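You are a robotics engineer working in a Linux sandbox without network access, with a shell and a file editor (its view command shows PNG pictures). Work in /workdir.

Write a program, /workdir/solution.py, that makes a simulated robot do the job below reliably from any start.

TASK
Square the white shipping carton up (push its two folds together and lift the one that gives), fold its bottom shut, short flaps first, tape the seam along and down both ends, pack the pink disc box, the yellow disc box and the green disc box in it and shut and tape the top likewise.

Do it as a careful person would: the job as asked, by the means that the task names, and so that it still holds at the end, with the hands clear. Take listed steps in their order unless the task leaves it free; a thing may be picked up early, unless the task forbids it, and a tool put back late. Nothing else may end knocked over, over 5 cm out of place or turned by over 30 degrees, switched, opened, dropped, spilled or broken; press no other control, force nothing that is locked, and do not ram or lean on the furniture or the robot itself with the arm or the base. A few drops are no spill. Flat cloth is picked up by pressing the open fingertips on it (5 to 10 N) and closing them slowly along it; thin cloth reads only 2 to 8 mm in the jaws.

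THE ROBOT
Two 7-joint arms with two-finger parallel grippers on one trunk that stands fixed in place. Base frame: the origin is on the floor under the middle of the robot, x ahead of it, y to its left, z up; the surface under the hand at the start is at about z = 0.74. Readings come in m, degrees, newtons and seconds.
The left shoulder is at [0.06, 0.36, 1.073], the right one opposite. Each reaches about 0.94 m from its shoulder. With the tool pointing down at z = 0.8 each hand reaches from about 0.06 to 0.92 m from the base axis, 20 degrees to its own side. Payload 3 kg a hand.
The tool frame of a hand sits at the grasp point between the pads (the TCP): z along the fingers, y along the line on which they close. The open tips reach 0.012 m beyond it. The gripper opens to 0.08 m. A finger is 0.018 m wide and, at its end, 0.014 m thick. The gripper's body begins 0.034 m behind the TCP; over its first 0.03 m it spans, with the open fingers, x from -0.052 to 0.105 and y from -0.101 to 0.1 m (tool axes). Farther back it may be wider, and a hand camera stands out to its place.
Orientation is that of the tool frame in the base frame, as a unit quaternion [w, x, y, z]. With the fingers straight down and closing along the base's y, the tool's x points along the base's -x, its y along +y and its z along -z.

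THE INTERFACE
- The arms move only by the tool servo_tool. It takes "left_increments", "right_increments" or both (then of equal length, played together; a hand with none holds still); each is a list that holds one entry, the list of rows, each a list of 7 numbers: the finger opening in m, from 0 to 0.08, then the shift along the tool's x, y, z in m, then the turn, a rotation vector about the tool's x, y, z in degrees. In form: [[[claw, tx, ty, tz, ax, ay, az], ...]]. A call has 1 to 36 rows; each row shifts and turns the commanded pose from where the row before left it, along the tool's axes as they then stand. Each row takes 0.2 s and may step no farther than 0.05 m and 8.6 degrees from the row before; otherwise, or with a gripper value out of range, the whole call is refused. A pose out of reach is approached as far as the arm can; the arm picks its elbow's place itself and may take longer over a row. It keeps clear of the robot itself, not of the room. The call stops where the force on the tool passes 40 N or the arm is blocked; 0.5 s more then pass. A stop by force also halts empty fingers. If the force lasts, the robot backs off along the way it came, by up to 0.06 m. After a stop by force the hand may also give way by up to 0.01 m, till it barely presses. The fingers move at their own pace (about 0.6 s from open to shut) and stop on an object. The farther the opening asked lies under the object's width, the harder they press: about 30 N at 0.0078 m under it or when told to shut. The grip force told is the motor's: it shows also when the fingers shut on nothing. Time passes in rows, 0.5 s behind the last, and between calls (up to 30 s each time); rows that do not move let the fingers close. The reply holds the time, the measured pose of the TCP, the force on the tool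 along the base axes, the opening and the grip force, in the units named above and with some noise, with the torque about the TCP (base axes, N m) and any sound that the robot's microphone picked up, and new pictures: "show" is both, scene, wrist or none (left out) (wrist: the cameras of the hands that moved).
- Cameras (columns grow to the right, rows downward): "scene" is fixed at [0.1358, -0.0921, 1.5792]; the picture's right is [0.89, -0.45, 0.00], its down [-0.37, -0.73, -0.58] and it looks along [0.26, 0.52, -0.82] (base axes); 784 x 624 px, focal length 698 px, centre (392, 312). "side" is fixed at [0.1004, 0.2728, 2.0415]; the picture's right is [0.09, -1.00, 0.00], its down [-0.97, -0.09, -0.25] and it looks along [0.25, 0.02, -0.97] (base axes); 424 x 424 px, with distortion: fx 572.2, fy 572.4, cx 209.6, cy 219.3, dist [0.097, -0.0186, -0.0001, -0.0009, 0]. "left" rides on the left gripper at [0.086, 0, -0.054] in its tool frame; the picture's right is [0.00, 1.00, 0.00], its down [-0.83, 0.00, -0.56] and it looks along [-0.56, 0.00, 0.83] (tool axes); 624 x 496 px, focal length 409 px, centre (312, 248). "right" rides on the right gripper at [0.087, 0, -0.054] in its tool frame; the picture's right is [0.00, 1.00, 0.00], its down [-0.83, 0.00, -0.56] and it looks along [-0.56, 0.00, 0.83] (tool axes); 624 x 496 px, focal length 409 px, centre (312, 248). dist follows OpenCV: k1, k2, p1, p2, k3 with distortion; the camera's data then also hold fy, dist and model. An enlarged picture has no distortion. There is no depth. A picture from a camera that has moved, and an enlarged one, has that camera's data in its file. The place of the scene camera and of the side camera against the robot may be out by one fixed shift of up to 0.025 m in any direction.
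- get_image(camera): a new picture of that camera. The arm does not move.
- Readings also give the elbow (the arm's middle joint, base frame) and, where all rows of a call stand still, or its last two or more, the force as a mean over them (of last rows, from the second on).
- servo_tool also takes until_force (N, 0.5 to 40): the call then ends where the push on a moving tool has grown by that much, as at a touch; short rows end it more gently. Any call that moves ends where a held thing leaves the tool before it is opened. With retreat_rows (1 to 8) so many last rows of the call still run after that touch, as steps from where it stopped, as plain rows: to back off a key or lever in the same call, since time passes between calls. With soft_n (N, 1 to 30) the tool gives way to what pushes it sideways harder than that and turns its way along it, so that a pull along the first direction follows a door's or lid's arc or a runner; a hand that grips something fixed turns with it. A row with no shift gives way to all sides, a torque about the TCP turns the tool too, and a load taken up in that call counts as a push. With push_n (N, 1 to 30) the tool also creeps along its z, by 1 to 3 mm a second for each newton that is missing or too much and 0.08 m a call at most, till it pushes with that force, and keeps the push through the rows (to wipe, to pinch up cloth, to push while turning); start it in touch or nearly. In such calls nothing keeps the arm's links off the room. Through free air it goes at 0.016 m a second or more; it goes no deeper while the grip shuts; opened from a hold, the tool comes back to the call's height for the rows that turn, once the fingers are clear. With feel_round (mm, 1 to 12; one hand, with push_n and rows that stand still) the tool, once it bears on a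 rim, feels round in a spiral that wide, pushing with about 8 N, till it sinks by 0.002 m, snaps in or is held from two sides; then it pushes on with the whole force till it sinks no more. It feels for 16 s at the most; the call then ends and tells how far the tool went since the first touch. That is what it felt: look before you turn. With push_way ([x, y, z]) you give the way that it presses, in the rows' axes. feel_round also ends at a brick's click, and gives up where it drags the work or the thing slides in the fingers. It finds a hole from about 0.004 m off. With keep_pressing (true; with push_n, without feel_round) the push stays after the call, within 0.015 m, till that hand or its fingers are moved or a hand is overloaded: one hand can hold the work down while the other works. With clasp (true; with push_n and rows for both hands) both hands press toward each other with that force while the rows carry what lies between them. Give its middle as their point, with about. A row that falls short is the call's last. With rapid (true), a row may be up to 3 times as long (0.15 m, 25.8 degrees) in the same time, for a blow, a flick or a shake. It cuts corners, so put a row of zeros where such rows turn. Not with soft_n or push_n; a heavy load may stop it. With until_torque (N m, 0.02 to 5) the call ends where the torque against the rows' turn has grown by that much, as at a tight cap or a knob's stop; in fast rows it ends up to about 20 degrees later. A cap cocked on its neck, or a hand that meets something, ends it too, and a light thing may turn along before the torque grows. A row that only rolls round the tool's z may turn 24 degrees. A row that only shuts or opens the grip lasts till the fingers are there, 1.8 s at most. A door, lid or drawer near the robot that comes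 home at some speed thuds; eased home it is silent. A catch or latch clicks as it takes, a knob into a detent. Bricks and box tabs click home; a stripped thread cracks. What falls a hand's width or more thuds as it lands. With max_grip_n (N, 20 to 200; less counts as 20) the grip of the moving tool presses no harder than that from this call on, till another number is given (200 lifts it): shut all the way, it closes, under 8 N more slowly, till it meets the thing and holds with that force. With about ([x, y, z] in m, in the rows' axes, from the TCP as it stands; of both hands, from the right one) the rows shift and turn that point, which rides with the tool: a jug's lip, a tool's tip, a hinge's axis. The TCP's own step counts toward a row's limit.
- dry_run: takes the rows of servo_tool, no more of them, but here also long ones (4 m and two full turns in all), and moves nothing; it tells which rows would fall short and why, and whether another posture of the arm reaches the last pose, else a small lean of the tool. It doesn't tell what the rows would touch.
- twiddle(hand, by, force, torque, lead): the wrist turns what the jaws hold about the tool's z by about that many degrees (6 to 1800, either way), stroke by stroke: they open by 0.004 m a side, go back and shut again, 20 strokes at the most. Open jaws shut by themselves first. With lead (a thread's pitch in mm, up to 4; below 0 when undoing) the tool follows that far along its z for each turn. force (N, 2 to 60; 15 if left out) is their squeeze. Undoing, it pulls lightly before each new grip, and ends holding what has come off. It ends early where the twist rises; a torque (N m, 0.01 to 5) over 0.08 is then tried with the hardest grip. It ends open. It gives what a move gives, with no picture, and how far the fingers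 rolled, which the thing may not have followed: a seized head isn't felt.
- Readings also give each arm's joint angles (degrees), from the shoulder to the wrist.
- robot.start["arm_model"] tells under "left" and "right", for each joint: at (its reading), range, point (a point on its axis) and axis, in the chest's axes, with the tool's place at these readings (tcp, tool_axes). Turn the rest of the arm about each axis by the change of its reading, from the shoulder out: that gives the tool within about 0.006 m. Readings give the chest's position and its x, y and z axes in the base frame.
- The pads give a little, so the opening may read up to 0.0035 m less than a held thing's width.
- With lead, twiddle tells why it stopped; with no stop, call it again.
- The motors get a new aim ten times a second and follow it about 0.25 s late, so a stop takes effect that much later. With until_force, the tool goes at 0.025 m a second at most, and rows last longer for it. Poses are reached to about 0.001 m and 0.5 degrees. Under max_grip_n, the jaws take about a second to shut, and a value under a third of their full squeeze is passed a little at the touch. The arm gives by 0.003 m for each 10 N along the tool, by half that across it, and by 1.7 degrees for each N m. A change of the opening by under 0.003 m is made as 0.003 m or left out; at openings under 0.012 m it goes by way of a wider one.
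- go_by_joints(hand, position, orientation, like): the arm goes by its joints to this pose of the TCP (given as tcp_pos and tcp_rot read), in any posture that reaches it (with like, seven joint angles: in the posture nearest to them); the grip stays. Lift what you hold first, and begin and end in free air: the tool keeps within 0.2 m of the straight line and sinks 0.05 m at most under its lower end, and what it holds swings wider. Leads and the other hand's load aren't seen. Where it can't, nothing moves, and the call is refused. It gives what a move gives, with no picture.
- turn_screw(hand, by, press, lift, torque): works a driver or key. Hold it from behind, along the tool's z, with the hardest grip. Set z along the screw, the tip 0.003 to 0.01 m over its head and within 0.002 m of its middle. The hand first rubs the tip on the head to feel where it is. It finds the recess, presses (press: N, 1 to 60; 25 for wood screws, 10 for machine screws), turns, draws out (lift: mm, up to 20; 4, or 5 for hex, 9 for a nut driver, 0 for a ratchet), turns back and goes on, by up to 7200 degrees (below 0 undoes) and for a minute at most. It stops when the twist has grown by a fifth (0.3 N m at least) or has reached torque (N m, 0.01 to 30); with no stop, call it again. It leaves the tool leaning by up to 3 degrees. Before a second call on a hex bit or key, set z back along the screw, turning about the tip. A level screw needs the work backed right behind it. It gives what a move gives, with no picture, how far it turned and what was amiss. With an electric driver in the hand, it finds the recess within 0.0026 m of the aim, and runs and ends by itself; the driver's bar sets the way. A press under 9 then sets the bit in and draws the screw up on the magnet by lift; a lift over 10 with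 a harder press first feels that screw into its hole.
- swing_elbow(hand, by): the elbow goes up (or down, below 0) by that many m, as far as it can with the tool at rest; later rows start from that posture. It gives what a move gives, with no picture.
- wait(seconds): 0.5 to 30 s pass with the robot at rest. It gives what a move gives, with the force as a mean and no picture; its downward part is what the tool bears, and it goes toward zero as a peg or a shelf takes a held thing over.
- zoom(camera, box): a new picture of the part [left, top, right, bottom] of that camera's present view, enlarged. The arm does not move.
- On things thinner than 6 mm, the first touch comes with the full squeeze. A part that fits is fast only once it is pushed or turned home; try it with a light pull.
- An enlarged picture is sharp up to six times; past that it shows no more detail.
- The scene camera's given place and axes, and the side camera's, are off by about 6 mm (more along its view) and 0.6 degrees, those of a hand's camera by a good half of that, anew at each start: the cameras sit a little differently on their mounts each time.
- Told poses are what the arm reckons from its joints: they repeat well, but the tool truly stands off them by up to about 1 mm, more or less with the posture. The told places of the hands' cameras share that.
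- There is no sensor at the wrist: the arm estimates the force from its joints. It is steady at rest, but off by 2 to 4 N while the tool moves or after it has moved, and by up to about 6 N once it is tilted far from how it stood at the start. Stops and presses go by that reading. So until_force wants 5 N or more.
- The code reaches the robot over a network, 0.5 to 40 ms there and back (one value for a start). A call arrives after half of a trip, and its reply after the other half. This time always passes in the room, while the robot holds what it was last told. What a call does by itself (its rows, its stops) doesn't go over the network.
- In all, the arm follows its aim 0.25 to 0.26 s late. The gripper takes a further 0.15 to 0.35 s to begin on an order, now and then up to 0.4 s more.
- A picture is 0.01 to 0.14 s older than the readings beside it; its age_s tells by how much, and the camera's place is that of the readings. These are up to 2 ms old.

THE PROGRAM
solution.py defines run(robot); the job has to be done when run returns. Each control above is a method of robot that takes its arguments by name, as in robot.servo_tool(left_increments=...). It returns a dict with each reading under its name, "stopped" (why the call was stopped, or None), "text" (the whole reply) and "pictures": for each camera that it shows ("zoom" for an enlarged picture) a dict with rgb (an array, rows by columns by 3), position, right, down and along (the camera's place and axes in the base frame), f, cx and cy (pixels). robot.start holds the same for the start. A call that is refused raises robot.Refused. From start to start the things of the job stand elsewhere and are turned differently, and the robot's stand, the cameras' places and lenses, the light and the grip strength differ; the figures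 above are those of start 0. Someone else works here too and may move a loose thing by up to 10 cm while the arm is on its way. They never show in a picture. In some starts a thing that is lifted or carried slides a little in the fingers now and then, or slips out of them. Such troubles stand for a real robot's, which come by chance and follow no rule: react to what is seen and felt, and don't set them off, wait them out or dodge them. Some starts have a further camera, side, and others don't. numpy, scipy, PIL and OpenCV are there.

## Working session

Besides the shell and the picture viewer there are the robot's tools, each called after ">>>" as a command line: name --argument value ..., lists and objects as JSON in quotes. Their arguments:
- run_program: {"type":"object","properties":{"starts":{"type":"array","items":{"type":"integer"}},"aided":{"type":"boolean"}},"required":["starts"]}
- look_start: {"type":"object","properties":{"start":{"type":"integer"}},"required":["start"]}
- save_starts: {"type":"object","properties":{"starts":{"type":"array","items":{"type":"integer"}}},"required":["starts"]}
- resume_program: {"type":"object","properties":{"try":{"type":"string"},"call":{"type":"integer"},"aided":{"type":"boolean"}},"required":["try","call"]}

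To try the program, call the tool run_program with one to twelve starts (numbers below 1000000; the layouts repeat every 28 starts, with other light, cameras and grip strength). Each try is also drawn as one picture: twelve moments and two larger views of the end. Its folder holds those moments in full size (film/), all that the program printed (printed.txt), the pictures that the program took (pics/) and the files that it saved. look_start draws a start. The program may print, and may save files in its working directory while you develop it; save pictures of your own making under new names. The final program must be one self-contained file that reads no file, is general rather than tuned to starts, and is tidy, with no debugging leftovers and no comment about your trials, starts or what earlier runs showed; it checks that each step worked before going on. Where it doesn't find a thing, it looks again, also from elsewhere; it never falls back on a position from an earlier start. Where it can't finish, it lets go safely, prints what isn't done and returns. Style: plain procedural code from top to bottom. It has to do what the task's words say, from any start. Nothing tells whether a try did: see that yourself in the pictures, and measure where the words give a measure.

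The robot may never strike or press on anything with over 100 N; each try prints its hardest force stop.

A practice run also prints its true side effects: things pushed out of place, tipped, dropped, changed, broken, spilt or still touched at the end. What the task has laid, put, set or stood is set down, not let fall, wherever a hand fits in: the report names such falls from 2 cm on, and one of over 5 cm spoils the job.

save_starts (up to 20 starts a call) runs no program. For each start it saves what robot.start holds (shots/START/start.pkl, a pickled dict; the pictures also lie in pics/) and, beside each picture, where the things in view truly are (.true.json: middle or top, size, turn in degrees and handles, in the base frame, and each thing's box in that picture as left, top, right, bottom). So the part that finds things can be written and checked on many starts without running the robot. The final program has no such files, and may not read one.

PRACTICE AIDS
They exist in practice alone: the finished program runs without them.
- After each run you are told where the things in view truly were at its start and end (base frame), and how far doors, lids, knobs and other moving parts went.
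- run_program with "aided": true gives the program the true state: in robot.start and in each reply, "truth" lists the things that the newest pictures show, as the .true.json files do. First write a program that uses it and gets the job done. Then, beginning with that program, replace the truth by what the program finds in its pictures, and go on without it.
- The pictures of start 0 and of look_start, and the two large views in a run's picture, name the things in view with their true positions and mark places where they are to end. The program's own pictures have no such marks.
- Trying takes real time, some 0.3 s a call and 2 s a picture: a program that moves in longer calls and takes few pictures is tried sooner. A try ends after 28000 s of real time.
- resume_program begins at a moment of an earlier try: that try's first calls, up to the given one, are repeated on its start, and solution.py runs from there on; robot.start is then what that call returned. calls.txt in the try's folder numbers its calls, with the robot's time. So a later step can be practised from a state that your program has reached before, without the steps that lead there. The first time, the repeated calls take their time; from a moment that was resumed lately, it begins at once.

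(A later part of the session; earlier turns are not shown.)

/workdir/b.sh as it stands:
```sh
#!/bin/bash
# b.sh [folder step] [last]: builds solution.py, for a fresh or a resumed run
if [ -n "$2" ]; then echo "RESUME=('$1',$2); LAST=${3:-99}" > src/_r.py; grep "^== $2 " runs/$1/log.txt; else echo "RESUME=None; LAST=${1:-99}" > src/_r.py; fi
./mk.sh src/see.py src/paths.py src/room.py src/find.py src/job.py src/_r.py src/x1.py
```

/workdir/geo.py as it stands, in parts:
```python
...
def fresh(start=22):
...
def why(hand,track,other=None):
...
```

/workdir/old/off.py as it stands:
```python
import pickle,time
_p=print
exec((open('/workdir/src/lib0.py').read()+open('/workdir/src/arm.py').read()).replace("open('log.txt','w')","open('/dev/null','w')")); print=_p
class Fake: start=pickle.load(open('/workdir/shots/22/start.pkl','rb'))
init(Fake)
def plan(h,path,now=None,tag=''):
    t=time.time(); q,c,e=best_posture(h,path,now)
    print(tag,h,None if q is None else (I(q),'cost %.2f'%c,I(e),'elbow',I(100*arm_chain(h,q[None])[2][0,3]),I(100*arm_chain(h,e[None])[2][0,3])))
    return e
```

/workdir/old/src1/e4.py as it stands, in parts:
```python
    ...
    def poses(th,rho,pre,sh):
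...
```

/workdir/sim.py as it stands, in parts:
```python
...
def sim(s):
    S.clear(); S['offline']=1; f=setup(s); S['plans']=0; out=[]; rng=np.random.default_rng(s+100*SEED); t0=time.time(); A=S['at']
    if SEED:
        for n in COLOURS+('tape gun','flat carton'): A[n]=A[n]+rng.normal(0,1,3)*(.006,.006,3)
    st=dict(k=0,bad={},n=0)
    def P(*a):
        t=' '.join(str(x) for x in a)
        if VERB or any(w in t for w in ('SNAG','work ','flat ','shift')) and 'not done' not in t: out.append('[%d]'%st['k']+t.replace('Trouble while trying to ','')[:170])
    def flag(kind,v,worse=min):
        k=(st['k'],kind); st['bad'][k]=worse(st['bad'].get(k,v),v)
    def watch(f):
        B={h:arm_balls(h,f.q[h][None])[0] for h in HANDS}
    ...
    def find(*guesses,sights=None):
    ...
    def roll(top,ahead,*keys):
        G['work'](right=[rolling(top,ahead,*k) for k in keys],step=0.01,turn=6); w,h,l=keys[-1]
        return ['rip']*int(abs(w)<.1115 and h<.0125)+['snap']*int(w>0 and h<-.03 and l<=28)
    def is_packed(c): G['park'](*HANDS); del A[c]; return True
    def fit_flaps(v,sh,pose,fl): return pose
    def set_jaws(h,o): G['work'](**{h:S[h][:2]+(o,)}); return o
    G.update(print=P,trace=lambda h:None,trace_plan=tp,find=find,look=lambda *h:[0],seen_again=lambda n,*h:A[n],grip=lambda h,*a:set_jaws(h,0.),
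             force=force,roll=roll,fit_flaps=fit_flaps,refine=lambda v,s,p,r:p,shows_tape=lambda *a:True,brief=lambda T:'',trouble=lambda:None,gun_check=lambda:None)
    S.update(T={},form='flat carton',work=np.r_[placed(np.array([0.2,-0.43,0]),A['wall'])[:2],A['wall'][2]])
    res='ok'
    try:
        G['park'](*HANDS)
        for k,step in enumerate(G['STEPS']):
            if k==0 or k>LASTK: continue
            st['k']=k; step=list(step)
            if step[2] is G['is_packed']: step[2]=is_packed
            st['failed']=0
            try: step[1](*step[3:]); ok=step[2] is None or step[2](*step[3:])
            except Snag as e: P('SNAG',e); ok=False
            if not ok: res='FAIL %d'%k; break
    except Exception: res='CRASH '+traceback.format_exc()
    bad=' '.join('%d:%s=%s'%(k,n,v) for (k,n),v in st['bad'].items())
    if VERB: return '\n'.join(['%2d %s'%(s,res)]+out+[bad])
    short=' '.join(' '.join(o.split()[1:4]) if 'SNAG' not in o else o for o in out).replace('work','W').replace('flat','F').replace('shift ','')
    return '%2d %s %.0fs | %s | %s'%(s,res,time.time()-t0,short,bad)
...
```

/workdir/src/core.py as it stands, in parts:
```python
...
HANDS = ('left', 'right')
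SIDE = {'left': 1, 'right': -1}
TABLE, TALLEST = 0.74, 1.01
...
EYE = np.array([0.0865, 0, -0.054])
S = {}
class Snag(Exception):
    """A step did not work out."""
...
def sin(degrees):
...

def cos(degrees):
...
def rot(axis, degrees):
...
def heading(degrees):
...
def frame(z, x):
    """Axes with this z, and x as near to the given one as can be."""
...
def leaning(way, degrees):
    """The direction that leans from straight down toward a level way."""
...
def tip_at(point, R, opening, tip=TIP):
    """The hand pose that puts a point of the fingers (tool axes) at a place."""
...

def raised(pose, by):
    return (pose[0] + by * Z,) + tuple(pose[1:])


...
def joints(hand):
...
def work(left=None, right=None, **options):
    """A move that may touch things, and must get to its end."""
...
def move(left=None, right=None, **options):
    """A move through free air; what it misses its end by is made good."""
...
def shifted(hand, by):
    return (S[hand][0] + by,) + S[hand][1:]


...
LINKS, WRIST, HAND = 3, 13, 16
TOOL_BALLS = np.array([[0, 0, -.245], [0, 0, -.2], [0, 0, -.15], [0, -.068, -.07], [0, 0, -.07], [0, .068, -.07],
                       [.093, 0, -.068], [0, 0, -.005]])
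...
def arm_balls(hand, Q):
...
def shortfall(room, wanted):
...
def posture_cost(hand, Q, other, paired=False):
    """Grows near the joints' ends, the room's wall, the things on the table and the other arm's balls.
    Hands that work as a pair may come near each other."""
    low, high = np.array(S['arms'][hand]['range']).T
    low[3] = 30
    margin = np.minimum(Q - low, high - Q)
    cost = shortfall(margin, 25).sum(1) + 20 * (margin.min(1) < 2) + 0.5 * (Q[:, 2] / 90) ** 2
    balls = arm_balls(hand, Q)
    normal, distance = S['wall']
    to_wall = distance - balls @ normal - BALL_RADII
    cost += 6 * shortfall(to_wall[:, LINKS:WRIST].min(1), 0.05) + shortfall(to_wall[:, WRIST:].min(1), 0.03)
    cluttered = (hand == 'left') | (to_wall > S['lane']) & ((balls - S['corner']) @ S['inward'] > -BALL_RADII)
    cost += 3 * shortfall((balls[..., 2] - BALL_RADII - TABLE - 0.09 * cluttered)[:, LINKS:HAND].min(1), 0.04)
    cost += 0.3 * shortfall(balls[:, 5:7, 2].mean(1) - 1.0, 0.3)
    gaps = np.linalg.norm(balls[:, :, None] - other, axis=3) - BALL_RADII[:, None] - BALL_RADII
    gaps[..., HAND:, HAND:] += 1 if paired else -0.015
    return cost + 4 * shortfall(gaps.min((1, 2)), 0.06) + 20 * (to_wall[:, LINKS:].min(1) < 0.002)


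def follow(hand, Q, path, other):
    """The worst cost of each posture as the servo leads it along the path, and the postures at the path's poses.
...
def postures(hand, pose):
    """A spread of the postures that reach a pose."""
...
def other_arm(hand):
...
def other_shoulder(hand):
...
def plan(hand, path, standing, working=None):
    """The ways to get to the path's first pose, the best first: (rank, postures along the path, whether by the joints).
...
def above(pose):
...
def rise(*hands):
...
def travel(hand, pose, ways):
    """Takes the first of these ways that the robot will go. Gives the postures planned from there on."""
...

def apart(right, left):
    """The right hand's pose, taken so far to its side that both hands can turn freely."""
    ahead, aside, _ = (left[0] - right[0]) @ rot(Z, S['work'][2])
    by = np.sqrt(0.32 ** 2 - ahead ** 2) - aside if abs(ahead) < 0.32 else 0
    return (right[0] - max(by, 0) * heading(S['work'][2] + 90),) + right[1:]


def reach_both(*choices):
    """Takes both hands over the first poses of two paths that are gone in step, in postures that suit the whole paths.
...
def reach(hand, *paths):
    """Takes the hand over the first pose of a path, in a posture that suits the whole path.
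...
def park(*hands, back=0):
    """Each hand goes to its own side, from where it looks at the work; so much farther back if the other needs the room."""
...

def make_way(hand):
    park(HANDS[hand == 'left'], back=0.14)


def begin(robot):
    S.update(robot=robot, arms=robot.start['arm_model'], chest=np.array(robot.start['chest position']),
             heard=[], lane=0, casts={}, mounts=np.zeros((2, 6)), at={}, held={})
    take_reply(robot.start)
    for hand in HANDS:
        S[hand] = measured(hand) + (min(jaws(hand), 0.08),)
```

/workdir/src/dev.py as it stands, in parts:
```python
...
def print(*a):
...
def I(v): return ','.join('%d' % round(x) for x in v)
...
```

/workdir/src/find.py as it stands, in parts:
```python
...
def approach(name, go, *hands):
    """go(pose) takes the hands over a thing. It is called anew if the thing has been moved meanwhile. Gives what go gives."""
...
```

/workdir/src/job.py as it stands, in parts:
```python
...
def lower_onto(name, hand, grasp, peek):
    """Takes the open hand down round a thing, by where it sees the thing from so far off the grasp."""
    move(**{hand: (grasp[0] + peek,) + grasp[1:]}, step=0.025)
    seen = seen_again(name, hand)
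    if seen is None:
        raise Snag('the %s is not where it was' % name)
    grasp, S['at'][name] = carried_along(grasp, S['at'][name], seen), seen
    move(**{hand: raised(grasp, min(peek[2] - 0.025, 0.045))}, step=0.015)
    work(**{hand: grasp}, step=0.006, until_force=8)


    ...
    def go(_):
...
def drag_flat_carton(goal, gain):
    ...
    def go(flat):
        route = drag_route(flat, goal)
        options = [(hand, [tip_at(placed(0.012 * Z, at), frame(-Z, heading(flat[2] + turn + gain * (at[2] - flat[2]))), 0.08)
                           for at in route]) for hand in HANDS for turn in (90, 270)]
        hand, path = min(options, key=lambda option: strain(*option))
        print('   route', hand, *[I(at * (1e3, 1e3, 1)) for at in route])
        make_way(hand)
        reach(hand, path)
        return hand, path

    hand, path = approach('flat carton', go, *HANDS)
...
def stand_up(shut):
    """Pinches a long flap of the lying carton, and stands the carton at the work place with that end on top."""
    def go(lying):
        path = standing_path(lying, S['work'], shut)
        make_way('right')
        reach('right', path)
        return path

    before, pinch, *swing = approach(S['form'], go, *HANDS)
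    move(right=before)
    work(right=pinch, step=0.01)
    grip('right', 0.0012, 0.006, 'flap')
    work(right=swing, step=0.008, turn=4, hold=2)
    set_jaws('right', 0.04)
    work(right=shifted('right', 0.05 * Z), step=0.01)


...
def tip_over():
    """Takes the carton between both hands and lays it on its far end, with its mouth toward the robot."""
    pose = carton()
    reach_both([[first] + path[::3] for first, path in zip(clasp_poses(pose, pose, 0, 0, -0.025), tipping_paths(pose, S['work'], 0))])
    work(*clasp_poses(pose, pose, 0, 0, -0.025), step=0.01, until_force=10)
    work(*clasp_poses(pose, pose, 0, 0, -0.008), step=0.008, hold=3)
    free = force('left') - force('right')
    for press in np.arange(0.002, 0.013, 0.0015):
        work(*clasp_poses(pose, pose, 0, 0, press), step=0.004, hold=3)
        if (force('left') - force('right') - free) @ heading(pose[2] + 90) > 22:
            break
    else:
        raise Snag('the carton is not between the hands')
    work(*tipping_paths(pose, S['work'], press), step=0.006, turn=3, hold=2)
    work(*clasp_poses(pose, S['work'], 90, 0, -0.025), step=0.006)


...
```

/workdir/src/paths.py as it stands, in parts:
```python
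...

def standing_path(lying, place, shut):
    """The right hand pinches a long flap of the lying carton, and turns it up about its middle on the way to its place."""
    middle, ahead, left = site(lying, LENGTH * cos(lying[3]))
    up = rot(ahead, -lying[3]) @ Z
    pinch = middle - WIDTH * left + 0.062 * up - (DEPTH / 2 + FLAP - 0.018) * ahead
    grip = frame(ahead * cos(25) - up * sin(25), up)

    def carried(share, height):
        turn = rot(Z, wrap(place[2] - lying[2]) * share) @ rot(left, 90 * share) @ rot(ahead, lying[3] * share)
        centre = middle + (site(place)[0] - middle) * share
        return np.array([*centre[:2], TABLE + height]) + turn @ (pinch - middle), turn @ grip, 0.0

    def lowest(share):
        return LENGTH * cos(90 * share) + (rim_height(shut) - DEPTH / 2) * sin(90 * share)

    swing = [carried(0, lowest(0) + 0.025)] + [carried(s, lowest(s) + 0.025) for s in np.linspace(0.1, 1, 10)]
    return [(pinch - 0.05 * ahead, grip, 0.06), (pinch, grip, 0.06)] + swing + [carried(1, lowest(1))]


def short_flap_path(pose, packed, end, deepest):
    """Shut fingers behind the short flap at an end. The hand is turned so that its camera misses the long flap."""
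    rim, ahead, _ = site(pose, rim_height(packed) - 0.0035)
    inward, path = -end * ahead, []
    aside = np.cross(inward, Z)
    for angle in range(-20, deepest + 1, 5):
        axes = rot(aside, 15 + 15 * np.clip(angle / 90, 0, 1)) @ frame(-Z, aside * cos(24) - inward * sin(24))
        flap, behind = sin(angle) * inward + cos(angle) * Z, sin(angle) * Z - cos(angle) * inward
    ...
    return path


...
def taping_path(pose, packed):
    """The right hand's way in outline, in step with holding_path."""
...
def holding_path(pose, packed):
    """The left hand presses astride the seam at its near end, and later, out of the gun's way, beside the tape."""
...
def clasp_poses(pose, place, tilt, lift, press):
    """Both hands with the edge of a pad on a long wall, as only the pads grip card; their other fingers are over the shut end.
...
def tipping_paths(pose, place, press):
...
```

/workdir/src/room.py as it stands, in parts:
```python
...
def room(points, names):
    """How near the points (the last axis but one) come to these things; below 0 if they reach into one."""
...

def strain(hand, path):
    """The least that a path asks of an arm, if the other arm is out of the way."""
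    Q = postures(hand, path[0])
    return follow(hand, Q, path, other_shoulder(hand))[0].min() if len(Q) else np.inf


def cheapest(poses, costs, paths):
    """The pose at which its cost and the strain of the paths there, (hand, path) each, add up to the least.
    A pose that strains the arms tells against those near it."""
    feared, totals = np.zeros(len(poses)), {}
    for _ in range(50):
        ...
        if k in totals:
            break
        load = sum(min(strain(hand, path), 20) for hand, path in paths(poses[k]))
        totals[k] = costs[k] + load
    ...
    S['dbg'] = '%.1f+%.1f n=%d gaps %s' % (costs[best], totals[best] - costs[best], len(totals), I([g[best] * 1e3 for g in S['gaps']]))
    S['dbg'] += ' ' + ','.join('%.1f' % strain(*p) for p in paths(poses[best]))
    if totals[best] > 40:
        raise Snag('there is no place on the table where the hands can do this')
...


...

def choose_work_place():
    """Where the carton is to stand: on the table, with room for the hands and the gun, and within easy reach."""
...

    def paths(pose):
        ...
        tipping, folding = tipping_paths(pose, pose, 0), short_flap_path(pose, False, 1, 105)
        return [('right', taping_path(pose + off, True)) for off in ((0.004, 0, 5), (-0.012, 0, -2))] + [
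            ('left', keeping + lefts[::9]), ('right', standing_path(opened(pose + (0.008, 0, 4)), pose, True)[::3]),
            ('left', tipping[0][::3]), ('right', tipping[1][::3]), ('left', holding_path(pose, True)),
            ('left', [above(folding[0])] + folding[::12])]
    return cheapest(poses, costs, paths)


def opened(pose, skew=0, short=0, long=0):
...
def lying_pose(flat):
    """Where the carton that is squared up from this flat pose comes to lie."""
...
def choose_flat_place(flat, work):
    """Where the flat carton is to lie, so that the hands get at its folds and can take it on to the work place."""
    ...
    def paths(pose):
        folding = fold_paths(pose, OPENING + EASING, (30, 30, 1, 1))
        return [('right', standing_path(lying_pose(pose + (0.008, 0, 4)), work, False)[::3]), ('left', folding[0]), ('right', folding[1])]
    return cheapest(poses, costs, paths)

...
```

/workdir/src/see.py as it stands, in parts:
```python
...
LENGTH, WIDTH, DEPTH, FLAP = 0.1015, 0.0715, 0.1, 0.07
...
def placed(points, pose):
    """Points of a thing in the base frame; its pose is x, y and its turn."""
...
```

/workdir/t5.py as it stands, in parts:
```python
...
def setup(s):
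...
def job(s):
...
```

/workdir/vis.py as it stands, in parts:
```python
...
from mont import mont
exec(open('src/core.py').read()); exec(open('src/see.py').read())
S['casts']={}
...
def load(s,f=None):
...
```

```bash
cd /workdir; cat > mkcache.py <<'E'
from t5 import *
def one(s):
    setup(s); return {k:S[k] for k in ('at','inward','corner','wall','lane')}
if __name__=='__main__':
    with Pool(2) as P: pickle.dump(P.map(one,range(28)),open('v/layouts.pkl','wb'))
E
python3 mkcache.py; python3 - <<'E'
s=open('/workdir/sim.py').read()
s=s.replace("f=setup(s); S['plans']=0;","f=fresh(s); S.update(pickle.load(open('v/layouts.pkl','rb'))[s]); S['plans']=0;")
open('/workdir/sim.py','w').write(s)
import pickle,numpy as np
for s,L in enumerate(pickle.load(open('/workdir/v/layouts.pkl','rb'))):
    A=L['at']; w=A['wall']; c,sn=np.cos(np.radians(w[2])),np.sin(np.radians(w[2]))
    rel=lambda p:'%d,%d,%d'%(((p[0]-w[0])*c+(p[1]-w[1])*sn)*1e3,-(-(p[0]-w[0])*sn+(p[1]-w[1])*c)*1e3,(p[2]-w[2]+180)%360-180)
    print(s,'%d,%d,%d'%(w[0]*1e3,w[1]*1e3,w[2]),'| leaf',rel(A['leaflet']),'gun',rel(A['tape gun']),'flat',rel(A['flat carton']))
E
python3 sim.py -v -l 7 0 | cut -c1-150 | tail -32
```

```text
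0 225,630,0 | leaf 399,384,3 gun 244,711,-4 flat 229,440,10
1 417,591,-1 | leaf 420,278,-8 gun 283,745,-4 flat 212,423,-8
2 423,540,0 | leaf 470,396,-10 gun 229,701,30 flat 128,444,1
3 312,538,1 | leaf 386,327,-8 gun 187,741,1 flat 175,423,-39
4 360,600,0 | leaf 454,429,0 gun 228,736,10 flat 204,448,-75
5 334,640,-1 | leaf 429,332,16 gun 293,744,7 flat 159,401,33
6 370,607,1 | leaf 391,325,-7 gun 242,727,22 flat 207,370,81
7 265,585,0 | leaf 423,335,5 gun 353,776,36 flat 226,448,-21
8 816,99,-44 | leaf 403,417,-4 gun 287,755,-4 flat 177,451,2
9 365,585,0 | leaf 469,303,-4 gun 245,677,2 flat 243,431,-58
10 420,540,0 | leaf 447,367,-6 gun 195,702,17 flat 287,443,-18
11 326,528,1 | leaf 490,350,-2 gun 179,677,15 flat 246,393,-40
12 417,541,0 | leaf 470,463,2 gun 218,675,5 flat 294,418,3
13 290,540,0 | leaf 507,284,-1 gun 270,746,-9 flat 220,422,-5
14 364,579,1 | leaf 436,320,-6 gun 232,688,-3 flat 208,451,24
15 320,546,-2 | leaf 499,375,3 gun 266,738,13 flat 311,428,3
16 405,555,0 | leaf 482,248,-17 gun 339,767,5 flat 210,479,1
17 363,578,1 | leaf 459,484,11 gun 190,724,-7 flat 188,395,10
18 317,539,1 | leaf 481,389,-1 gun 316,778,28 flat 148,459,0
19 356,594,1 | leaf 436,401,-1 gun 242,703,30 flat 309,398,1
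20 370,580,0 | leaf 452,480,-9 gun 194,679,9 flat 238,425,-15
21 309,534,1 | leaf 470,466,8 gun 232,703,7 flat 149,371,3
22 366,541,1 | leaf 443,418,0 gun 209,731,9 flat 195,425,-1
23 422,533,0 | leaf 471,340,0 gun 350,743,-8 flat 124,434,3
24 423,535,0 | leaf 534,414,5 gun 254,683,15 flat 220,427,-9
25 794,91,-43 | leaf 433,328,13 gun 196,729,5 flat 260,382,13
26 360,580,0 | leaf 435,396,0 gun 211,724,-10 flat 249,427,4
27 265,605,0 | leaf 425,362,-3 gun 291,785,3 flat 250,318,-11
[2]   reach right 0.1 s 42,2,-1,113,0,65,-64 -> 18,31,32,120,30,20,-88
[2]   reach left 1.6 J 4,-42,-6,153,-4,69,106 -> 46,-28,-48,168,39,26,71
[2]   reach right 0.0 s 19,-33,26,128,15,79,-10 -> 19,-33,26,128,15,79,-10
[2]   reach left 0.3 J 12,-50,-2,141,2,86,-50 -> 12,-50,-2,141,2,86,-50
[2]     truth 
[3]   reach left 0.0 s 8,-61,-15,134,-4,101,-62 -> 8,-61,-15,134,-4,101,-62
[3]   reach right 0.2 s 26,-9,51,133,-76,54,-79 -> -8,36,55,102,-10,73,-124
[3]   reach right 0.2 s -24,-57,48,125,42,95,-35 -> -24,-57,48,125,42,95,-35
[3]   reach left 0.0 s 12,-50,-1,141,2,86,-50 -> 12,-50,-1,141,2,86,-50
[3]     truth 
[4]   reach right 1.2 J -35,30,76,99,-17,84,-194 -> -1,58,60,85,-23,78,-179
[4]   reach left 0.9 s -7,-69,46,157,42,71,67 -> -32,-41,94,159,88,15,42
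[4]   reach right 0.7 J -4,-31,38,120,19,85,-36 -> -4,-31,38,120,19,85,-36
[4]   reach left 0.0 s 8,-50,1,141,4,86,-52 -> 8,-50,1,141,4,86,-52
[4]     flaps 5,62,62,0,0
[4]     truth 
[5]   reach right 1.3 J -49,-67,45,154,83,101,-106 -> -51,-72,93,136,126,76,-97
[5]   reach left 0.2 s 21,-21,6,137,2,64,-75 -> 32,-2,-16,148,63,51,-135
[5]   reach right 0.2 s -46,-78,47,122,57,115,-49 -> -46,-78,47,122,57,115,-49
[5]   reach left 0.0 s 3,-50,4,141,6,87,-55 -> 3,-50,4,141,6,87,-55
[5]     flaps 0,80,80,50,50
[5]     truth 
[6]   reach right 2.4 J -13,-24,33,134,17,79,15 -> -84,18,120,131,-8,67,46
[6]   reach left 1.9 s -5,-39,37,144,24,70,4 -> 10,2,5,142,57,50,-131
[6]   
[6]   reach right 0.1 s 2,-39,37,127,23,82,-18 -> 2,-39,37,127,23,82,-18
[6]   reach left 0.0 s -9,-51,12,141,13,88,-63 -> -9,-51,12,141,13,88,-63
[6]     truth 
[6]   reach right 0.0 s 10,-63,20,134,23,96,-23 -> 10,-63,20,134,23,96,-23
[6]   reach left 0.0 s 12,9,17,97,-5,68,-162 -> 12,9,17,97,-5,68,-162
[7]SNAG the arms have no postures for the next move
6:rlim5=-2 6:rlim4=-6
```

```bash
cd /workdir; cat > t18.py <<'E'
from t5 import *
fresh(0); S.update(pickle.load(open('v/layouts.pkl','rb'))[0]); S['work']=np.array([.447,.12,-6])
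for x in (.42,.435,.45,.48):
  pose=np.array([x,.125,-2])
  for hand,first,path in zip(HANDS,clasp_poses(pose,pose,0,0,-.025),tipping_paths(pose,S['work'],0)):
    p=[first]+path[::3]; a=above(first)
    print(x,hand,'%.1f %.1f'%(strain(hand,p),strain(hand,[a]+p)),[ '%.1f'%strain(hand,[(a[0]+d*X,)+a[1:]]+p) for d in (.04,.08,.12)],I(a[0]*1e3),I(first[0]*1e3))
print(S['arms']['left']['range'])
E
python3 t18.py
```

```text
0.42 left 0.7 20.9 ['0.7', '0.7', '0.7'] 382,213,1139 382,213,913
0.42 right 0.6 0.6 ['0.6', '0.6', '0.6'] 376,40,1139 376,40,913
0.435 left 0.5 0.7 ['0.6', '0.5', '0.5'] 397,213,1139 397,213,913
0.435 right 0.5 0.5 ['0.5', '0.5', '0.5'] 391,40,1139 391,40,913
0.45 left 0.4 0.5 ['0.4', '0.4', '0.4'] 412,213,1139 412,213,913
0.45 right 0.3 0.3 ['0.3', '0.3', '0.3'] 406,40,1139 406,40,913
0.48 left 0.2 0.3 ['0.2', '0.2', '0.2'] 442,213,1139 442,213,913
0.48 right 0.2 0.2 ['0.2', '0.2', '0.2'] 436,40,1139 436,40,913
[[-164.0, 164.0], [-99.0, 99.0], [-164.0, 164.0], [6.0, 174.0], [-164.0, 164.0], [-33.0, 179.0], [-209.0, 119.0]]
```

```bash
cd /workdir; python3 - <<'E'
import re
def sub(f,a,b,n=1):
    s=open(f).read(); assert s.count(a)>=1,(f,a); open(f,'w').write(s.replace(a,b) if n==0 else s.replace(a,b,n))
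sub('src/core.py',"""    return cost + 4 * shortfall(gaps.min((1, 2)), 0.06) + 20 * (to_wall[:, LINKS:].min(1) < 0.002)""",
"""    gap = gaps.min((1, 2))
    return cost + 4 * shortfall(gap, 0.06) + 20 * (gap < 0.004) + 20 * (to_wall[:, LINKS:].min(1) < 0.002)""")
sub('src/core.py',"""def make_way(hand):
    park(HANDS[hand == 'left'], back=0.14)
""","""def make_way(hand):
    park(HANDS[hand == 'left'], back=0.14)


def strain(hand, path):
    \"\"\"The least that a path asks of an arm, if the other arm is out of the way.\"\"\"
    Q = postures(hand, path[0])
    return follow(hand, Q, path, other_shoulder(hand))[0].min() if len(Q) else np.inf


def reach_either(options):
    \"\"\"Of several (hand, path), takes a hand over the start of one that is easy for it. Gives that one.\"\"\"
    loads = [strain(hand, [above(path[0])] + path) + 0.1 * k for k, (hand, path) in enumerate(options)]
    hand = options[np.argmin(loads)][0]
    paths = [options[k][1] for k in np.argsort(loads) if options[k][0] == hand]
    make_way(hand)
    return hand, paths[reach(hand, *paths)]
""")
sub('src/room.py',"""def strain(hand, path):
    \"\"\"The least that a path asks of an arm, if the other arm is out of the way.\"\"\"
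    Q = postures(hand, path[0])
    return follow(hand, Q, path, other_shoulder(hand))[0].min() if len(Q) else np.inf


""","")
sub('src/paths.py',"""def standing_path(lying, place, shut):
    \"\"\"The right hand pinches a long flap of the lying carton, and turns it up about its middle on the way to its place.\"\"\"""",
"""def standing_path(lying, place, shut, hand, pitch):
    \"\"\"A hand pinches the lying carton's long flap on its side, and turns it up about its middle on the way to its place.
    The steeper it points down, the lower it takes the flap, to stay clear of the short flap on top.\"\"\"""")
sub('src/paths.py',"""    pinch = middle - WIDTH * left + 0.062 * up - (DEPTH / 2 + FLAP - 0.018) * ahead
    grip = frame(ahead * cos(25) - up * sin(25), up)
""","""    pinch = middle + SIDE[hand] * WIDTH * left + np.interp(pitch, (25, 45), (0.062, 0.035)) * up - (DEPTH / 2 + FLAP - 0.018) * ahead
    grip = frame(ahead * cos(pitch) - up * sin(pitch), up)
""")
sub('src/paths.py',"""def short_flap_path(""","""def standing_paths(lying, place, shut):
    return [(hand, standing_path(lying, place, shut, hand, pitch)) for hand in HANDS[::-1] for pitch in (25, 35, 45)]


def short_flap_path(""")
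sub('src/job.py',"""    def go(lying):
        path = standing_path(lying, S['work'], shut)
        make_way('right')
        reach('right', path)
        return path

    before, pinch, *swing = approach(S['form'], go, *HANDS)
    move(right=before)
    work(right=pinch, step=0.01)
    grip('right', 0.0012, 0.006, 'flap')
    work(right=swing, step=0.008, turn=4, hold=2)
    set_jaws('right', 0.04)
    work(right=shifted('right', 0.05 * Z), step=0.01)
""","""    hand, (before, pinch, *swing) = approach(S['form'], lambda lying: reach_either(standing_paths(lying, S['work'], shut)), *HANDS)
    print('   stand', hand, round(90 - np.degrees(np.arccos(-pinch[1][2, 2]))))
    move(**{hand: before})
    work(**{hand: pinch}, step=0.01)
    grip(hand, 0.0012, 0.006, 'flap')
    work(**{hand: swing}, step=0.008, turn=4, hold=2)
    set_jaws(hand, 0.04)
    work(**{hand: shifted(hand, 0.05 * Z)}, step=0.01)
""")
sub('src/job.py',"""        options = [(hand, [tip_at(placed(0.012 * Z, at), frame(-Z, heading(flat[2] + turn + gain * (at[2] - flat[2]))), 0.08)
                           for at in route]) for hand in HANDS for turn in (90, 270)]
        hand, path = min(options, key=lambda option: strain(*option))
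        print('   route', hand, *[I(at * (1e3, 1e3, 1)) for at in route])
        make_way(hand)
        reach(hand, path)
        return hand, path
""","""        print('   route', *[I(at * (1e3, 1e3, 1)) for at in route])
        return reach_either([(hand, [tip_at(placed(0.012 * Z, at), frame(-Z, heading(flat[2] + turn + gain * (at[2] - flat[2]))), 0.08)
                                     for at in route]) for hand in HANDS[::-1] for turn in (90, 270)])
""")
sub('src/job.py',"""    reach_both([[first] + path[::3] for first, path in zip(clasp_poses(pose, pose, 0, 0, -0.025), tipping_paths(pose, S['work'], 0))])
    work(*clasp_poses(pose, pose, 0, 0, -0.025), step=0.01, until_force=10)
""","""    coming = [[(place + 0.1 * Z + 0.05 * heading(pose[2]), axes, opening), (place, axes, opening)]
              for place, axes, opening in clasp_poses(pose, pose, 0, 0, -0.025)]
    reach_both([first + path[::3] for first, path in zip(coming, tipping_paths(pose, S['work'], 0))])
    work(*coming, step=0.01, until_force=10)
""")
sub('src/room.py',"""        load = sum(min(strain(hand, path), 20) for hand, path in paths(poses[k]))""",
"""        load = sum(min(20, *(strain(*option) for option in options)) for options in paths(poses[k]))""")
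sub('src/room.py',"""    S['dbg'] += ' ' + ','.join('%.1f' % strain(*p) for p in paths(poses[best]))""",
"""    S['dbg'] += ' ' + ','.join('%.1f' % min(strain(*o) for o in p) for p in paths(poses[best]))""")
sub('src/room.py',"""    \"\"\"The pose at which its cost and the strain of the paths there, (hand, path) each, add up to the least.
""","""    \"\"\"The pose at which its cost and the strain of the moves there add up to the least. Each move is a choice of (hand, path).
""")
sub('src/room.py',"""        return [('right', taping_path(pose + off, True)) for off in ((0.004, 0, 5), (-0.012, 0, -2))] + [
            ('left', keeping + lefts[::9]), ('right', standing_path(opened(pose + (0.008, 0, 4)), pose, True)[::3]),
            ('left', tipping[0][::3]), ('right', tipping[1][::3]), ('left', holding_path(pose, True)),
            ('left', [above(folding[0])] + folding[::12])]
""","""        moves = [('right', taping_path(pose + off, True)) for off in ((0.004, 0, 5), (-0.012, 0, -2))]
        moves += [('left', keeping + lefts[::9]), ('left', tipping[0][::3]), ('right', tipping[1][::3]),
                  ('left', holding_path(pose, True)), ('left', [above(folding[0])] + folding[::12])]
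        return [[option] for option in moves] + [standing_moves(opened(pose), pose, True)]
""")
sub('src/room.py',"""        return [('right', standing_path(lying_pose(pose + (0.008, 0, 4)), work, False)[::3]), ('left', folding[0]), ('right', folding[1])]
""","""        return [[('left', folding[0])], [('right', folding[1])], standing_moves(lying_pose(pose), work, False)]
""")
sub('src/room.py',"""def choose_work_place():""","""def standing_moves(lying, place, shut):
    return [(hand, [above(path[0])] + path[::3]) for hand, path in standing_paths(lying, place, shut)[1::3]]


def choose_work_place():""")
sub('sim.py',"('SNAG','work ','flat ','shift')","('SNAG','work ','flat ','shift','stand ')")
sub('sim.py',".replace('shift ','')",".replace('shift ','').replace('stand ','').replace('right ','R').replace('left ','L')")
E
time python3 sim.py 0 3 11 19 9 2
```

```text
 0 FAIL 7 30s | W 447,120,-6 1.0+1.8 F 435,195,15 4.5+1.6 R24 [7]SNAG the arms have no postures for the next move | 6:rlim5=-2 6:rlim4=-6
 3 FAIL 3 24s | W 494,33,2 0.7+0.9 F 489,123,-34 1.3+1.8 [3]SNAG the Rarm has no posture for the next move | 
11 FAIL 6 38s | W 471,58,-4 0.7+0.9 F 664,223,-4 5.0+1.0 green 679,365,43 R24 [6]SNAG the arms have no postures for the next move | 
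19 FAIL 11 27s | W 515,105,1 0.1+0.2 F 543,192,-24 1.0+1.1 R33 R25 [11]SNAG the Larm has no posture for the next move | 3:rrank=3.9
 9 ok 51s | W 569,93,-6 0.3+0.2 F 560,150,-35 2.8+1.0 R24 R25 pink 486,357,166 yellow 608,516,-154 | 
 2 ok 53s | W 559,140,0 0.4+2.4 F 562,122,-24 2.6+1.2 pink 604,334,118 R24 R25 yellow 476,361,31 | 8:rmiss=17
real	1m55.666s
user	3m24.245s
sys	0m4.276s
```

```bash
cd /workdir; cat > t18.py <<'E'
from t5 import *
fresh(3); S.update(pickle.load(open('v/layouts.pkl','rb'))[3]); S['work']=W=np.array([.51,.11,0])
for yaw in (-35,-15,0,12):
  for y in (.1,.17,.23):
    o='%3d %.2f'%(yaw,y)
    for x in (.44,.5,.56,.62):
        P=standing_paths(opened(np.array([x,y,yaw]),16),W,False)
        o+=' | '+' '.join('%3.0f'%(10*min(9.9,strain(h,[above(p[0])]+p[::3]))) for h,p in P)
    print(o)
E
python3 t18.py
```

```text
-35 0.10 |  99  99  99  99  99  99 |  99  20   3  99  99  99 |   0   0   0  99  99  99 |   0   0   0  99  99  99
-35 0.17 |  99  99  99  99  99  99 |  99  18   2  99  99  99 |   1   0   0  99  99  99 |   1   0   0  99  99  99
-35 0.23 |  99  99  99  99  99  99 |  99  33  10  99  99  99 |  99  99  99  99  99  99 |  99  99  99  99  99  99
-15 0.10 |  99  34  21  99  99  99 |  18   8   1  99  99  99 |   0   0   0  99  99  99 |   0   0   0  99  99  99
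-15 0.17 |  99  99  99  99  99  99 |  99  99  27  99  99  99 |  18   4   0  99  99  99 |   0   0   0  99  99  99
-15 0.23 |  99  99  99  99  99  99 |  99  99  99  99  99  99 |  30   9   0  99  99  99 |   0   0   0  99  99  99
  0 0.10 |   0   0   0  99  99  99 |   0   0   0  99  99  99 |   0   0   0  99  99  99 |   0   0   0  80  99  99
  0 0.17 |  12  14  13  99  99  99 |   4   2   0  99  99  99 |   0   0   0  99  99  99 |   0   0   0  99  99  99
  0 0.23 |  99  99  99  99  99  99 |  99  99  21  99  99  99 |   8   2   0  99  99  99 |   0   0   0  99  99  99
 12 0.10 |   0   0   0  99  99  99 |   0   0   0  99  99  99 |   1   1   0  28  11  11 |   1   0   0  23  42  12
 12 0.17 |   0   0   0  99  99  99 |   0   0   0  99  99  99 |   0   0   0  99  99  99 |   0   0   0  36  23  99
 12 0.23 |   2   5   6  99  99  99 |   0   0   0  99  99  99 |   0   0   0  99  99  99 |   0   0   0  79  99  99
```

```bash
cd /workdir; cat > t19.py <<'E'
from t5 import *
import geo; G=geo.g
s=int(sys.argv[1]); fresh(s); S.update(pickle.load(open('v/layouts.pkl','rb'))[s])
real=G['cheapest']
def spy(poses,costs,paths):
    def p2(pose):
        P=paths(pose); k=np.argmin(np.abs(poses-pose).sum(1)); print(I(pose*(1e3,1e3,1)),'%.1f'%costs[k],' '.join('/'.join('%.1f'%strain(*o) for o in p) for p in P)); return P
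    return real(poses,costs,p2)
G['cheapest']=spy
w=choose_work_place()
if len(sys.argv)>2: choose_flat_place(S['at']['flat carton'],w)
E
python3 t19.py 3 | head -20; python3 t19.py 2 | head -8
```

```text
475,86,-16 0.1 0.2 0.5 0.0 0.0 inf 0.0 0.0 0.0/28.7
474,104,14 0.2 0.0 0.1 0.2 0.4 0.0 0.6 0.0 1.2/21.7
473,158,-10 0.4 0.1 0.4 0.7 0.1 1.5 0.2 0.0 1.0/35.8
476,32,32 0.4 7.2 7.3 0.6 inf 0.0 1.7 0.0 23.9/0.1
458,32,2 0.5 0.4 0.5 0.0 0.1 0.0 0.2 0.0 0.3/1.6
472,176,20 0.6 0.1 0.0 21.6 0.7 0.0 0.8 0.0 24.6/89.7
507,231,-16 1.0 0.2 2.0 33.9 23.4 22.8 0.9 0.0 28.7/42.7
495,15,-16 0.7 0.2 0.5 0.0 0.0 0.9 0.0 0.0 0.0/9.0
453,248,8 1.2 0.1 0.0 46.1 27.0 0.0 26.3 0.0 23.9/34.2
460,-22,2 1.0 5.4 1.0 0.0 0.0 0.1 0.1 0.0 0.7/1.1
494,33,2 0.7 0.2 0.3 0.0 0.0 0.0 0.1 0.0 0.2/1.2
494,33,2 0.7 0.2 0.3 0.0 0.0 0.0 0.1 0.0 0.2/1.2
577,104,-30 0.3 0.4 0.8 0.0 0.2 21.5 0.0 inf 0.1/25.4
559,140,0 0.4 0.1 0.0 0.2 0.0 0.0 0.0 0.0 2.1/6.3
560,50,6 0.5 7.2 0.0 0.0 0.0 0.0 0.0 0.0 0.7/1.0
577,104,24 0.6 inf 22.2 0.0 0.2 32.5 0.1 0.0 54.1/0.1
631,87,-12 0.8 0.1 0.0 0.0 0.1 0.0 0.0 inf 26.0/24.6
631,159,-24 1.0 0.1 0.4 0.0 38.4 68.4 0.0 inf 0.5/28.3
594,176,18 0.9 inf inf 21.2 0.1 52.7 0.0 0.0 101.2/1.0
649,87,18 1.4 inf inf 0.0 0.0 51.0 0.0 inf 82.2/0.1
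```

```bash
cd /workdir; cat > ed.py <<'E'
def sub(f,a,b,n=1):
    s=open('/workdir/'+f).read(); assert s.count(a)>=1,(f,a); open('/workdir/'+f,'w').write(s.replace(a,b) if n==0 else s.replace(a,b,n))
E
python3 - <<'E'
from ed import sub
sub('src/room.py',"""        load = sum(min(20, *(strain(*option) for option in options)) for options in paths(poses[k]))""",
"""        load = 0
        for options in paths(poses[k]):
            load += least_strain(options) if load < 20 else 0""")
sub('src/room.py',"""def cheapest(""","""def least_strain(options):
    least = 20
    for option in options:
        least = min(least, strain(*option)) if least > 0.3 else least
    return least


def cheapest(""")
sub('src/room.py',"""'%.1f' % min(strain(*o) for o in p) for p in""","""'%.1f' % least_strain(p) for p in""")
sub('src/room.py',"if totals[best] > 40:","if totals[best] - costs[best] >= 20:")
sub('src/room.py',"""    return [(hand, [above(path[0])] + path[::3]) for hand, path in standing_paths(lying, place, shut)[1::3]]
""","""    \"\"\"The ways to stand a carton up that lies a little less handily than at this pose.\"\"\"
    lying = np.r_[lying[:3] + (-0.01, 0.01, -4), lying[3:]]
    return [(hand, [above(path[0])] + path[::3]) for hand, path in standing_paths(lying, place, shut)]
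""")
E
time python3 sim.py 0 3 11 19 9 2
```

```text
 0 FAIL 7 28s | W 447,120,-6 1.0+2.0 F 435,195,20 4.6+1.9 R24 [7]SNAG the arms have no postures for the next move | 6:rlim5=-2 6:rlim4=-6
 3 FAIL 3 25s | W 510,123,8 0.7+0.4 F 475,92,-34 1.4+1.3 [3]SNAG the Rarm has no posture for the next move | 
11 ok 50s | W 559,133,2 0.2+0.4 F 664,223,-4 3.2+1.0 green 679,365,43 R24 R25 yellow 470,312,47 | 8:rmiss=16
19 FAIL 11 29s | W 515,105,1 0.1+0.2 F 528,177,-24 0.9+1.0 R33 R25 [11]SNAG the Larm has no posture for the next move | 3:rrank=3.3
 9 ok 57s | W 569,93,-6 0.3+0.2 F 500,150,-25 3.3+1.5 pink 486,357,166 R43 R25 yellow 608,516,-154 | 3:rmiss=10
 2 ok 49s | W 559,140,0 0.4+0.4 F 577,122,-24 2.7+1.0 pink 604,334,118 R24 R25 yellow 476,361,31 | 8:rmiss=16
real	2m4.983s
user	3m37.518s
sys	0m3.883s
```

```bash
cd /workdir; python3 - <<'E'
from ed import sub
sub('sim.py',"""    S.update(T={},form=""","""    G.setdefault('plan0',G['plan']); PL=[]
    def plan_spy(*a): PL.append(a); return G['plan0'](*a)
    G['plan']=plan_spy
    def explain(hand,path,standing,working=None):
        now=joints(hand)[None]; Q=postures(hand,path[0]); other=standing if working is None else working
        P('PLAN',hand,'now',I(now[0]),'to',I(path[0][0]*1e3),'n=%d'%len(Q),'paired' if working is not None else '','servo way %.1f'%follow(hand,now,[S[hand],path[0]],standing)[0][0])
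        if len(Q):
            c,tr=follow(hand,Q,path,other); k=c.argmin(); mid=now+(Q[k]-now)*np.linspace(.1,.9,7)[:,None]
            P('  cost %.1f jway %s'%(c[k],I(posture_cost(hand,mid,standing[0]))),'along',I([posture_cost(hand,q[None],other[min(i,len(other)-1)],len(other)>1)[0] for i,q in enumerate(tr[k])]))
            geo.print=P; cs=[posture_cost(hand,q[None],other[min(i,len(other)-1)],len(other)>1)[0] for i,q in enumerate(tr[k])]; i=int(np.argmax(cs)); why(hand,tr[k][i:i+1],other[min(i,len(other)-1):]); why(hand,mid[posture_cost(hand,mid,standing[0]).argmax()][None],standing)
    S.update(T={},form=""")
sub('sim.py',"""            except Snag as e: P('SNAG',e); ok=False""","""            except Snag as e:
                P('SNAG',e); ok=False
                if VERB:
                    for a in PL[-3:]: explain(*a)""")
E
python3 sim.py -v 0 3 19 > v/o.txt; grep -E "^ ?[0-9]|SNAG|PLAN|  cost|lim q" v/o.txt | cut -c1-170
```

```text
 0 FAIL 7
[7]SNAG the arms have no postures for the next move
[7]PLAN right now 10,-63,20,134,23,96,-23 to 409,-121,1139 n=60 paired servo way 0.4
[7]  cost 21.8 jway 0,0,0,0,0,0,0 along 0,0,0,22,22,1,1,1
[7]  r -37,-51,100,151,166,48,-75     lim q5 -2 wall hb 575 low 138 gap f2-s2 235
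[7]  r -11,-58,38,160,99,58,-48       lim q4 13 wall hb 708 low 138 gap hb-b0 160
[7]PLAN right now 10,-63,20,134,23,96,-23 to 409,-121,1139 n=60 paired servo way 0.4
[7]  cost 21.8 jway 0,0,0,0,0,0,0 along 0,0,0,22,22,1,1,1
[7]  r -37,-51,100,151,166,48,-75     lim q5 -2 wall hb 575 low 138 gap wr-hb 236
[7]  r -11,-58,38,160,99,58,-48       lim q4 13 wall hb 708 low 138 gap hb-b0 160
[7]PLAN right now 10,-63,20,134,23,96,-23 to 409,-121,1139 n=60 paired servo way 0.4
[7]  cost 21.8 jway 0,0,0,0,0,0,0 along 0,0,0,22,22,1,1,1
[7]  r -37,-51,100,151,166,48,-75     lim q5 -2 wall hb 575 low 138 gap f2-s2 233
[7]  r -11,-58,38,160,99,58,-48       lim q4 13 wall hb 708 low 138 gap hb-b0 160
6:rlim5=-2 6:rlim4=-6
 3 FAIL 3
[3]SNAG the right arm has no posture for the next move
[3]PLAN right now 9,-22,25,120,11,77,-31 to 335,177,1097 n=40  servo way 25.2
[3]  cost 24.2 jway 0,0,0,0,0,0,24 along 24,1,0,0,0,0,0,0,0,0,0,0,0,0,0
[3]  r 77,25,-1,85,-37,100,-74        lim q4 59 wall t245 180 low 138 gap wr-hb 45
[3]  r 70,20,2,88,-33,97,-70          lim q4 63 wall t245 214 low 138 gap wr-hb 67
[3]PLAN right now 9,-22,25,120,11,77,-31 to 337,180,1098 n=33  servo way 24.3
[3]  cost 23.9 jway 0,0,0,0,0,0,3 along 2,3,0,0,0,0,0,0,0,0,0,0,0,0,0
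[3]  r 77,42,-1,91,-45,87,-59         lim q2 57 wall t245 168 low 138 gap t245-s2 10
[3]  r 72,22,1,88,-40,100,-69         lim q4 63 wall t245 201 low 138 gap wr-hb 60
[3]PLAN right now 9,-22,25,120,11,77,-31 to 339,183,1108 n=32  servo way 24.2
[3]  cost 27.1 jway 0,0,0,0,0,1,2 along 3,25,1,1,1,0,0,0,0,0,0,0,0,0,0
[3]  r 76,44,3,88,-54,95,-57          lim q2 54 wall t245 161 low 138 gap t245-col -7
[3]  r 71,23,6,88,-49,104,-68         lim q4 63 wall t245 192 low 138 gap b0-hb 49
19 FAIL 11
[11]SNAG the left arm has no posture for the next move
[11]PLAN left now -2,-16,-13,130,-5,71,-12 to 485,493,1098 n=44  servo way 0.5
[11]  cost 0.5 jway 0,0,0,0,0,0,0 along 0,0
[11]  l -16,-15,-1,130,-2,71,-15       lim q4 43 wall hb 9 low 138 gap el-hb 401
[11]  l -4,-16,-12,130,-5,71,-12       lim q4 43 wall hb 9 low 138 gap el-hb 418
[11]PLAN left now -2,-16,-13,130,-5,71,-12 to 614,494,1095 n=44  servo way 27.9
[11]  cost 44.5 jway 0,0,0,1,0,0,0 along 1,44,1,44,39
[11]  l -47,34,92,109,-35,75,-305      lim q7 -96 wall up 38 low 138 gap b0-hb 214
[11]  l -46,-1,34,121,-10,69,-99       lim q4 53 wall cam 4 low 138 gap el-hb 389
[11]PLAN left now -2,-16,-13,130,-5,71,-12 to 614,494,1095 n=44  servo way 27.9
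[11]  cost 0.7 jway 0,0,21,21,1,0,0 along 1,1
[11]  l -24,3,11,111,-1,66,-197        lim q7 11 wall hb 10 low 138 gap el-hb 396
[11]  l -13,-6,-1,121,-3,68,-105       lim q4 53 wall cam -4 low 138 gap el-hb 396
3:rrank=3.3
```

```bash
cd /workdir; python3 - <<'E'
s=open('src/core.py').read()
a=s.index('def apart('); b=s.index('def strain(')
s=s[:a]+'''def moved(pose, by):
    return (pose[0] + by,) + tuple(pose[1:])


def apart(right, left, distance=0.32):
    """The right hand's pose, taken so far to its side that both hands can turn freely."""
    ahead, aside, _ = (left[0] - right[0]) @ rot(Z, S['work'][2])
    by = np.sqrt(distance ** 2 - ahead ** 2) - aside if abs(ahead) < distance else 0
    return moved(right, -max(by, 0) * heading(S['work'][2] + 90))


def reach_both(*choices):
    """Takes both hands over the first poses of two paths that are gone in step, in postures that suit the whole paths.
    Of several such pairs it takes the easiest, and tells which."""
    rise(*HANDS)
    found = []
    for ahead, distance in ((0, 0.32), (0.1, 0.32), (0, 0.22)):
        for k, (left, right) in enumerate(choices):
            waiting = apart(moved(above(right[0]), ahead * heading(S['work'][2])), left[0], distance)
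            left, right = [above(left[0])] * 2 + left, [waiting, above(right[0])] + right
            for rank, track, _ in plan('left', left, other_shoulder('left'))[:4]:
                ways = plan('right', right, other_arm('right'), arm_balls('left', track))
                found += [(rank + ways[0][0] + (distance < 0.3), k, left, right, ways)] if ways else []
        if found and min(entry[0] for entry in found) < 4.5:
            break
    if not found:
        raise Snag('the arms have no postures for the next move')
    _, best, left, right, ways = min(found, key=lambda entry: entry[0])
    track = travel('right', right[0], ways)
    travel('left', left[0], plan('left', left, other_arm('left'), arm_balls('right', track)))
    move(right=right[1])
    return best


def looking(target, way, slope, distance):
    """The hand pose whose camera sees the target along a level way, so many degrees downward."""
    axes = frame(leaning(way, 56 - slope), -way)
    return target - distance * leaning(way, 90 - slope) - axes @ EYE, axes, 0.08


def reach(hand, *paths):
    """Takes the hand over the first pose of a path, in a posture that suits the whole path; if need be by a detour.
    Of several paths it takes the first that is easy for the arm, or else the easiest, and tells which."""
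    rise(hand)
    found = []
    for detour in (0 * Z, -0.12 * S['wall'][0], 0.1 * S['inward']):
        for k, path in enumerate(paths):
            over = [moved(above(path[0]), detour), above(path[0])]
            ways = plan(hand, over + path, other_arm(hand))
            found += [(ways[0][0] + 0.2 * k + 0.3 * detour.any(), k, over, ways)] if ways else []
            if ways and found[-1][0] < 1.5:
                break
        if found and min(entry[0] - 0.2 * entry[1] for entry in found) < 2.5:
            break
    if not found:
        raise Snag('the %s arm has no posture for the next move' % hand)
    _, best, over, ways = min(found, key=lambda entry: entry[0])
    travel(hand, over[0], ways)
    if (over[0][0] != over[1][0]).any():
        move(**{hand: over[1]})
    return best


def hand_balls(poses):
    return np.vstack([place + TOOL_BALLS @ axes.T for place, axes, _ in poses])


def park(*hands, clear_of=()):
    """Each hand goes to its own side, from where it looks at the work; farther back if the other hand is to take some poses."""
    rise(*hands)
    if 'right' in hands and np.linalg.norm(apart(S['right'], S['left'])[0] - S['right'][0]) > 0:
        work(right=apart(S['right'], S['left']))
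    x, y, yaw = S['work']
    for hand in sorted(hands, reverse=True):
        views = [looking(np.array([x, y, TABLE + 0.14]), heading(yaw - aside * SIDE[hand]), slope - 50 * more, distance + more)
                 for more in ((0.14, 0.07, 0) if clear_of else (0,))
                 for aside, slope, distance in ((55, 52, 0.48), (40, 49, 0.5), (70, 55, 0.48), (85, 62, 0.48), (25, 42, 0.52), (15, 35, 0.6))]
        if clear_of:
            views.sort(key=lambda view: -min(cKDTree(hand_balls(clear_of)).query(hand_balls([view]))[0].min(), 0.19))
        reach(hand, *([view] for view in views))


def make_way(hand, path):
    park(HANDS[hand == 'left'], clear_of=[above(path[0])] + path)


'''+s[b:]
s=s.replace("""    make_way(hand)
    return hand, paths""","""    make_way(hand, paths[0])
    return hand, paths""")
s=s.replace("""def raised(pose, by):
    return (pose[0] + by * Z,) + tuple(pose[1:])
""","""def moved(pose, by):
    return (pose[0] + by,) + tuple(pose[1:])


def raised(pose, by):
    return moved(pose, by * Z)
""",1)
i=s.rindex("def moved("); j=s.index("def apart(")
s=s[:i]+s[j:]
s=s.replace("    return (S[hand][0] + by,) + S[hand][1:]","    return moved(S[hand], by)")
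open('src/core.py','w').write(s)
from ed import sub
sub('src/find.py',"""    try:
        make_way(hand)
        reach(hand, *([looking(target, rot(Z, turn) @ way, slope, distance)] for turn in (0, -25, 25, -50, 50)))
""","""    paths = [[looking(target, rot(Z, turn) @ way, slope, distance)] for turn in (0, -25, 25, -50, 50)]
    try:
        make_way(hand, paths[0])
        reach(hand, *paths)
""")
sub('src/job.py',"""    coming = [[(place + 0.1 * Z + 0.05 * heading(pose[2]), axes, opening), (place, axes, opening)]
              for place, axes, opening in clasp_poses(pose, pose, 0, 0, -0.025)]
""","""    coming = [[moved(beside, 0.1 * Z + 0.05 * heading(pose[2])), beside] for beside in clasp_poses(pose, pose, 0, 0, -0.025)]
""")
sub('src/job.py',"(grasp[0] + peek,) + grasp[1:]","moved(grasp, peek)")
E
time python3 sim.py 0 3 11 19
```

```text
 0 FAIL 7 26s | W 447,120,-6 1.0+2.0 F 435,195,20 4.6+1.9 R24 [7]SNAG the arms have no postures for the next move | 6:rlim5=-2 6:rlim4=-6
 3 ok 41s | W 510,123,8 0.7+0.4 F 475,92,-34 1.4+1.3 R43 R25 pink 402,461,330 | 3:rmiss=18
11 ok 45s | W 559,133,2 0.2+0.4 F 664,223,-4 3.2+1.0 green 679,365,43 R24 R25 yellow 470,312,47 | 8:rmiss=16
19 ok 31s | W 515,105,1 0.1+0.2 F 528,177,-24 0.9+1.0 R43 R25 | 
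real	1m12.417s
user	2m20.030s
sys	0m2.437s
```

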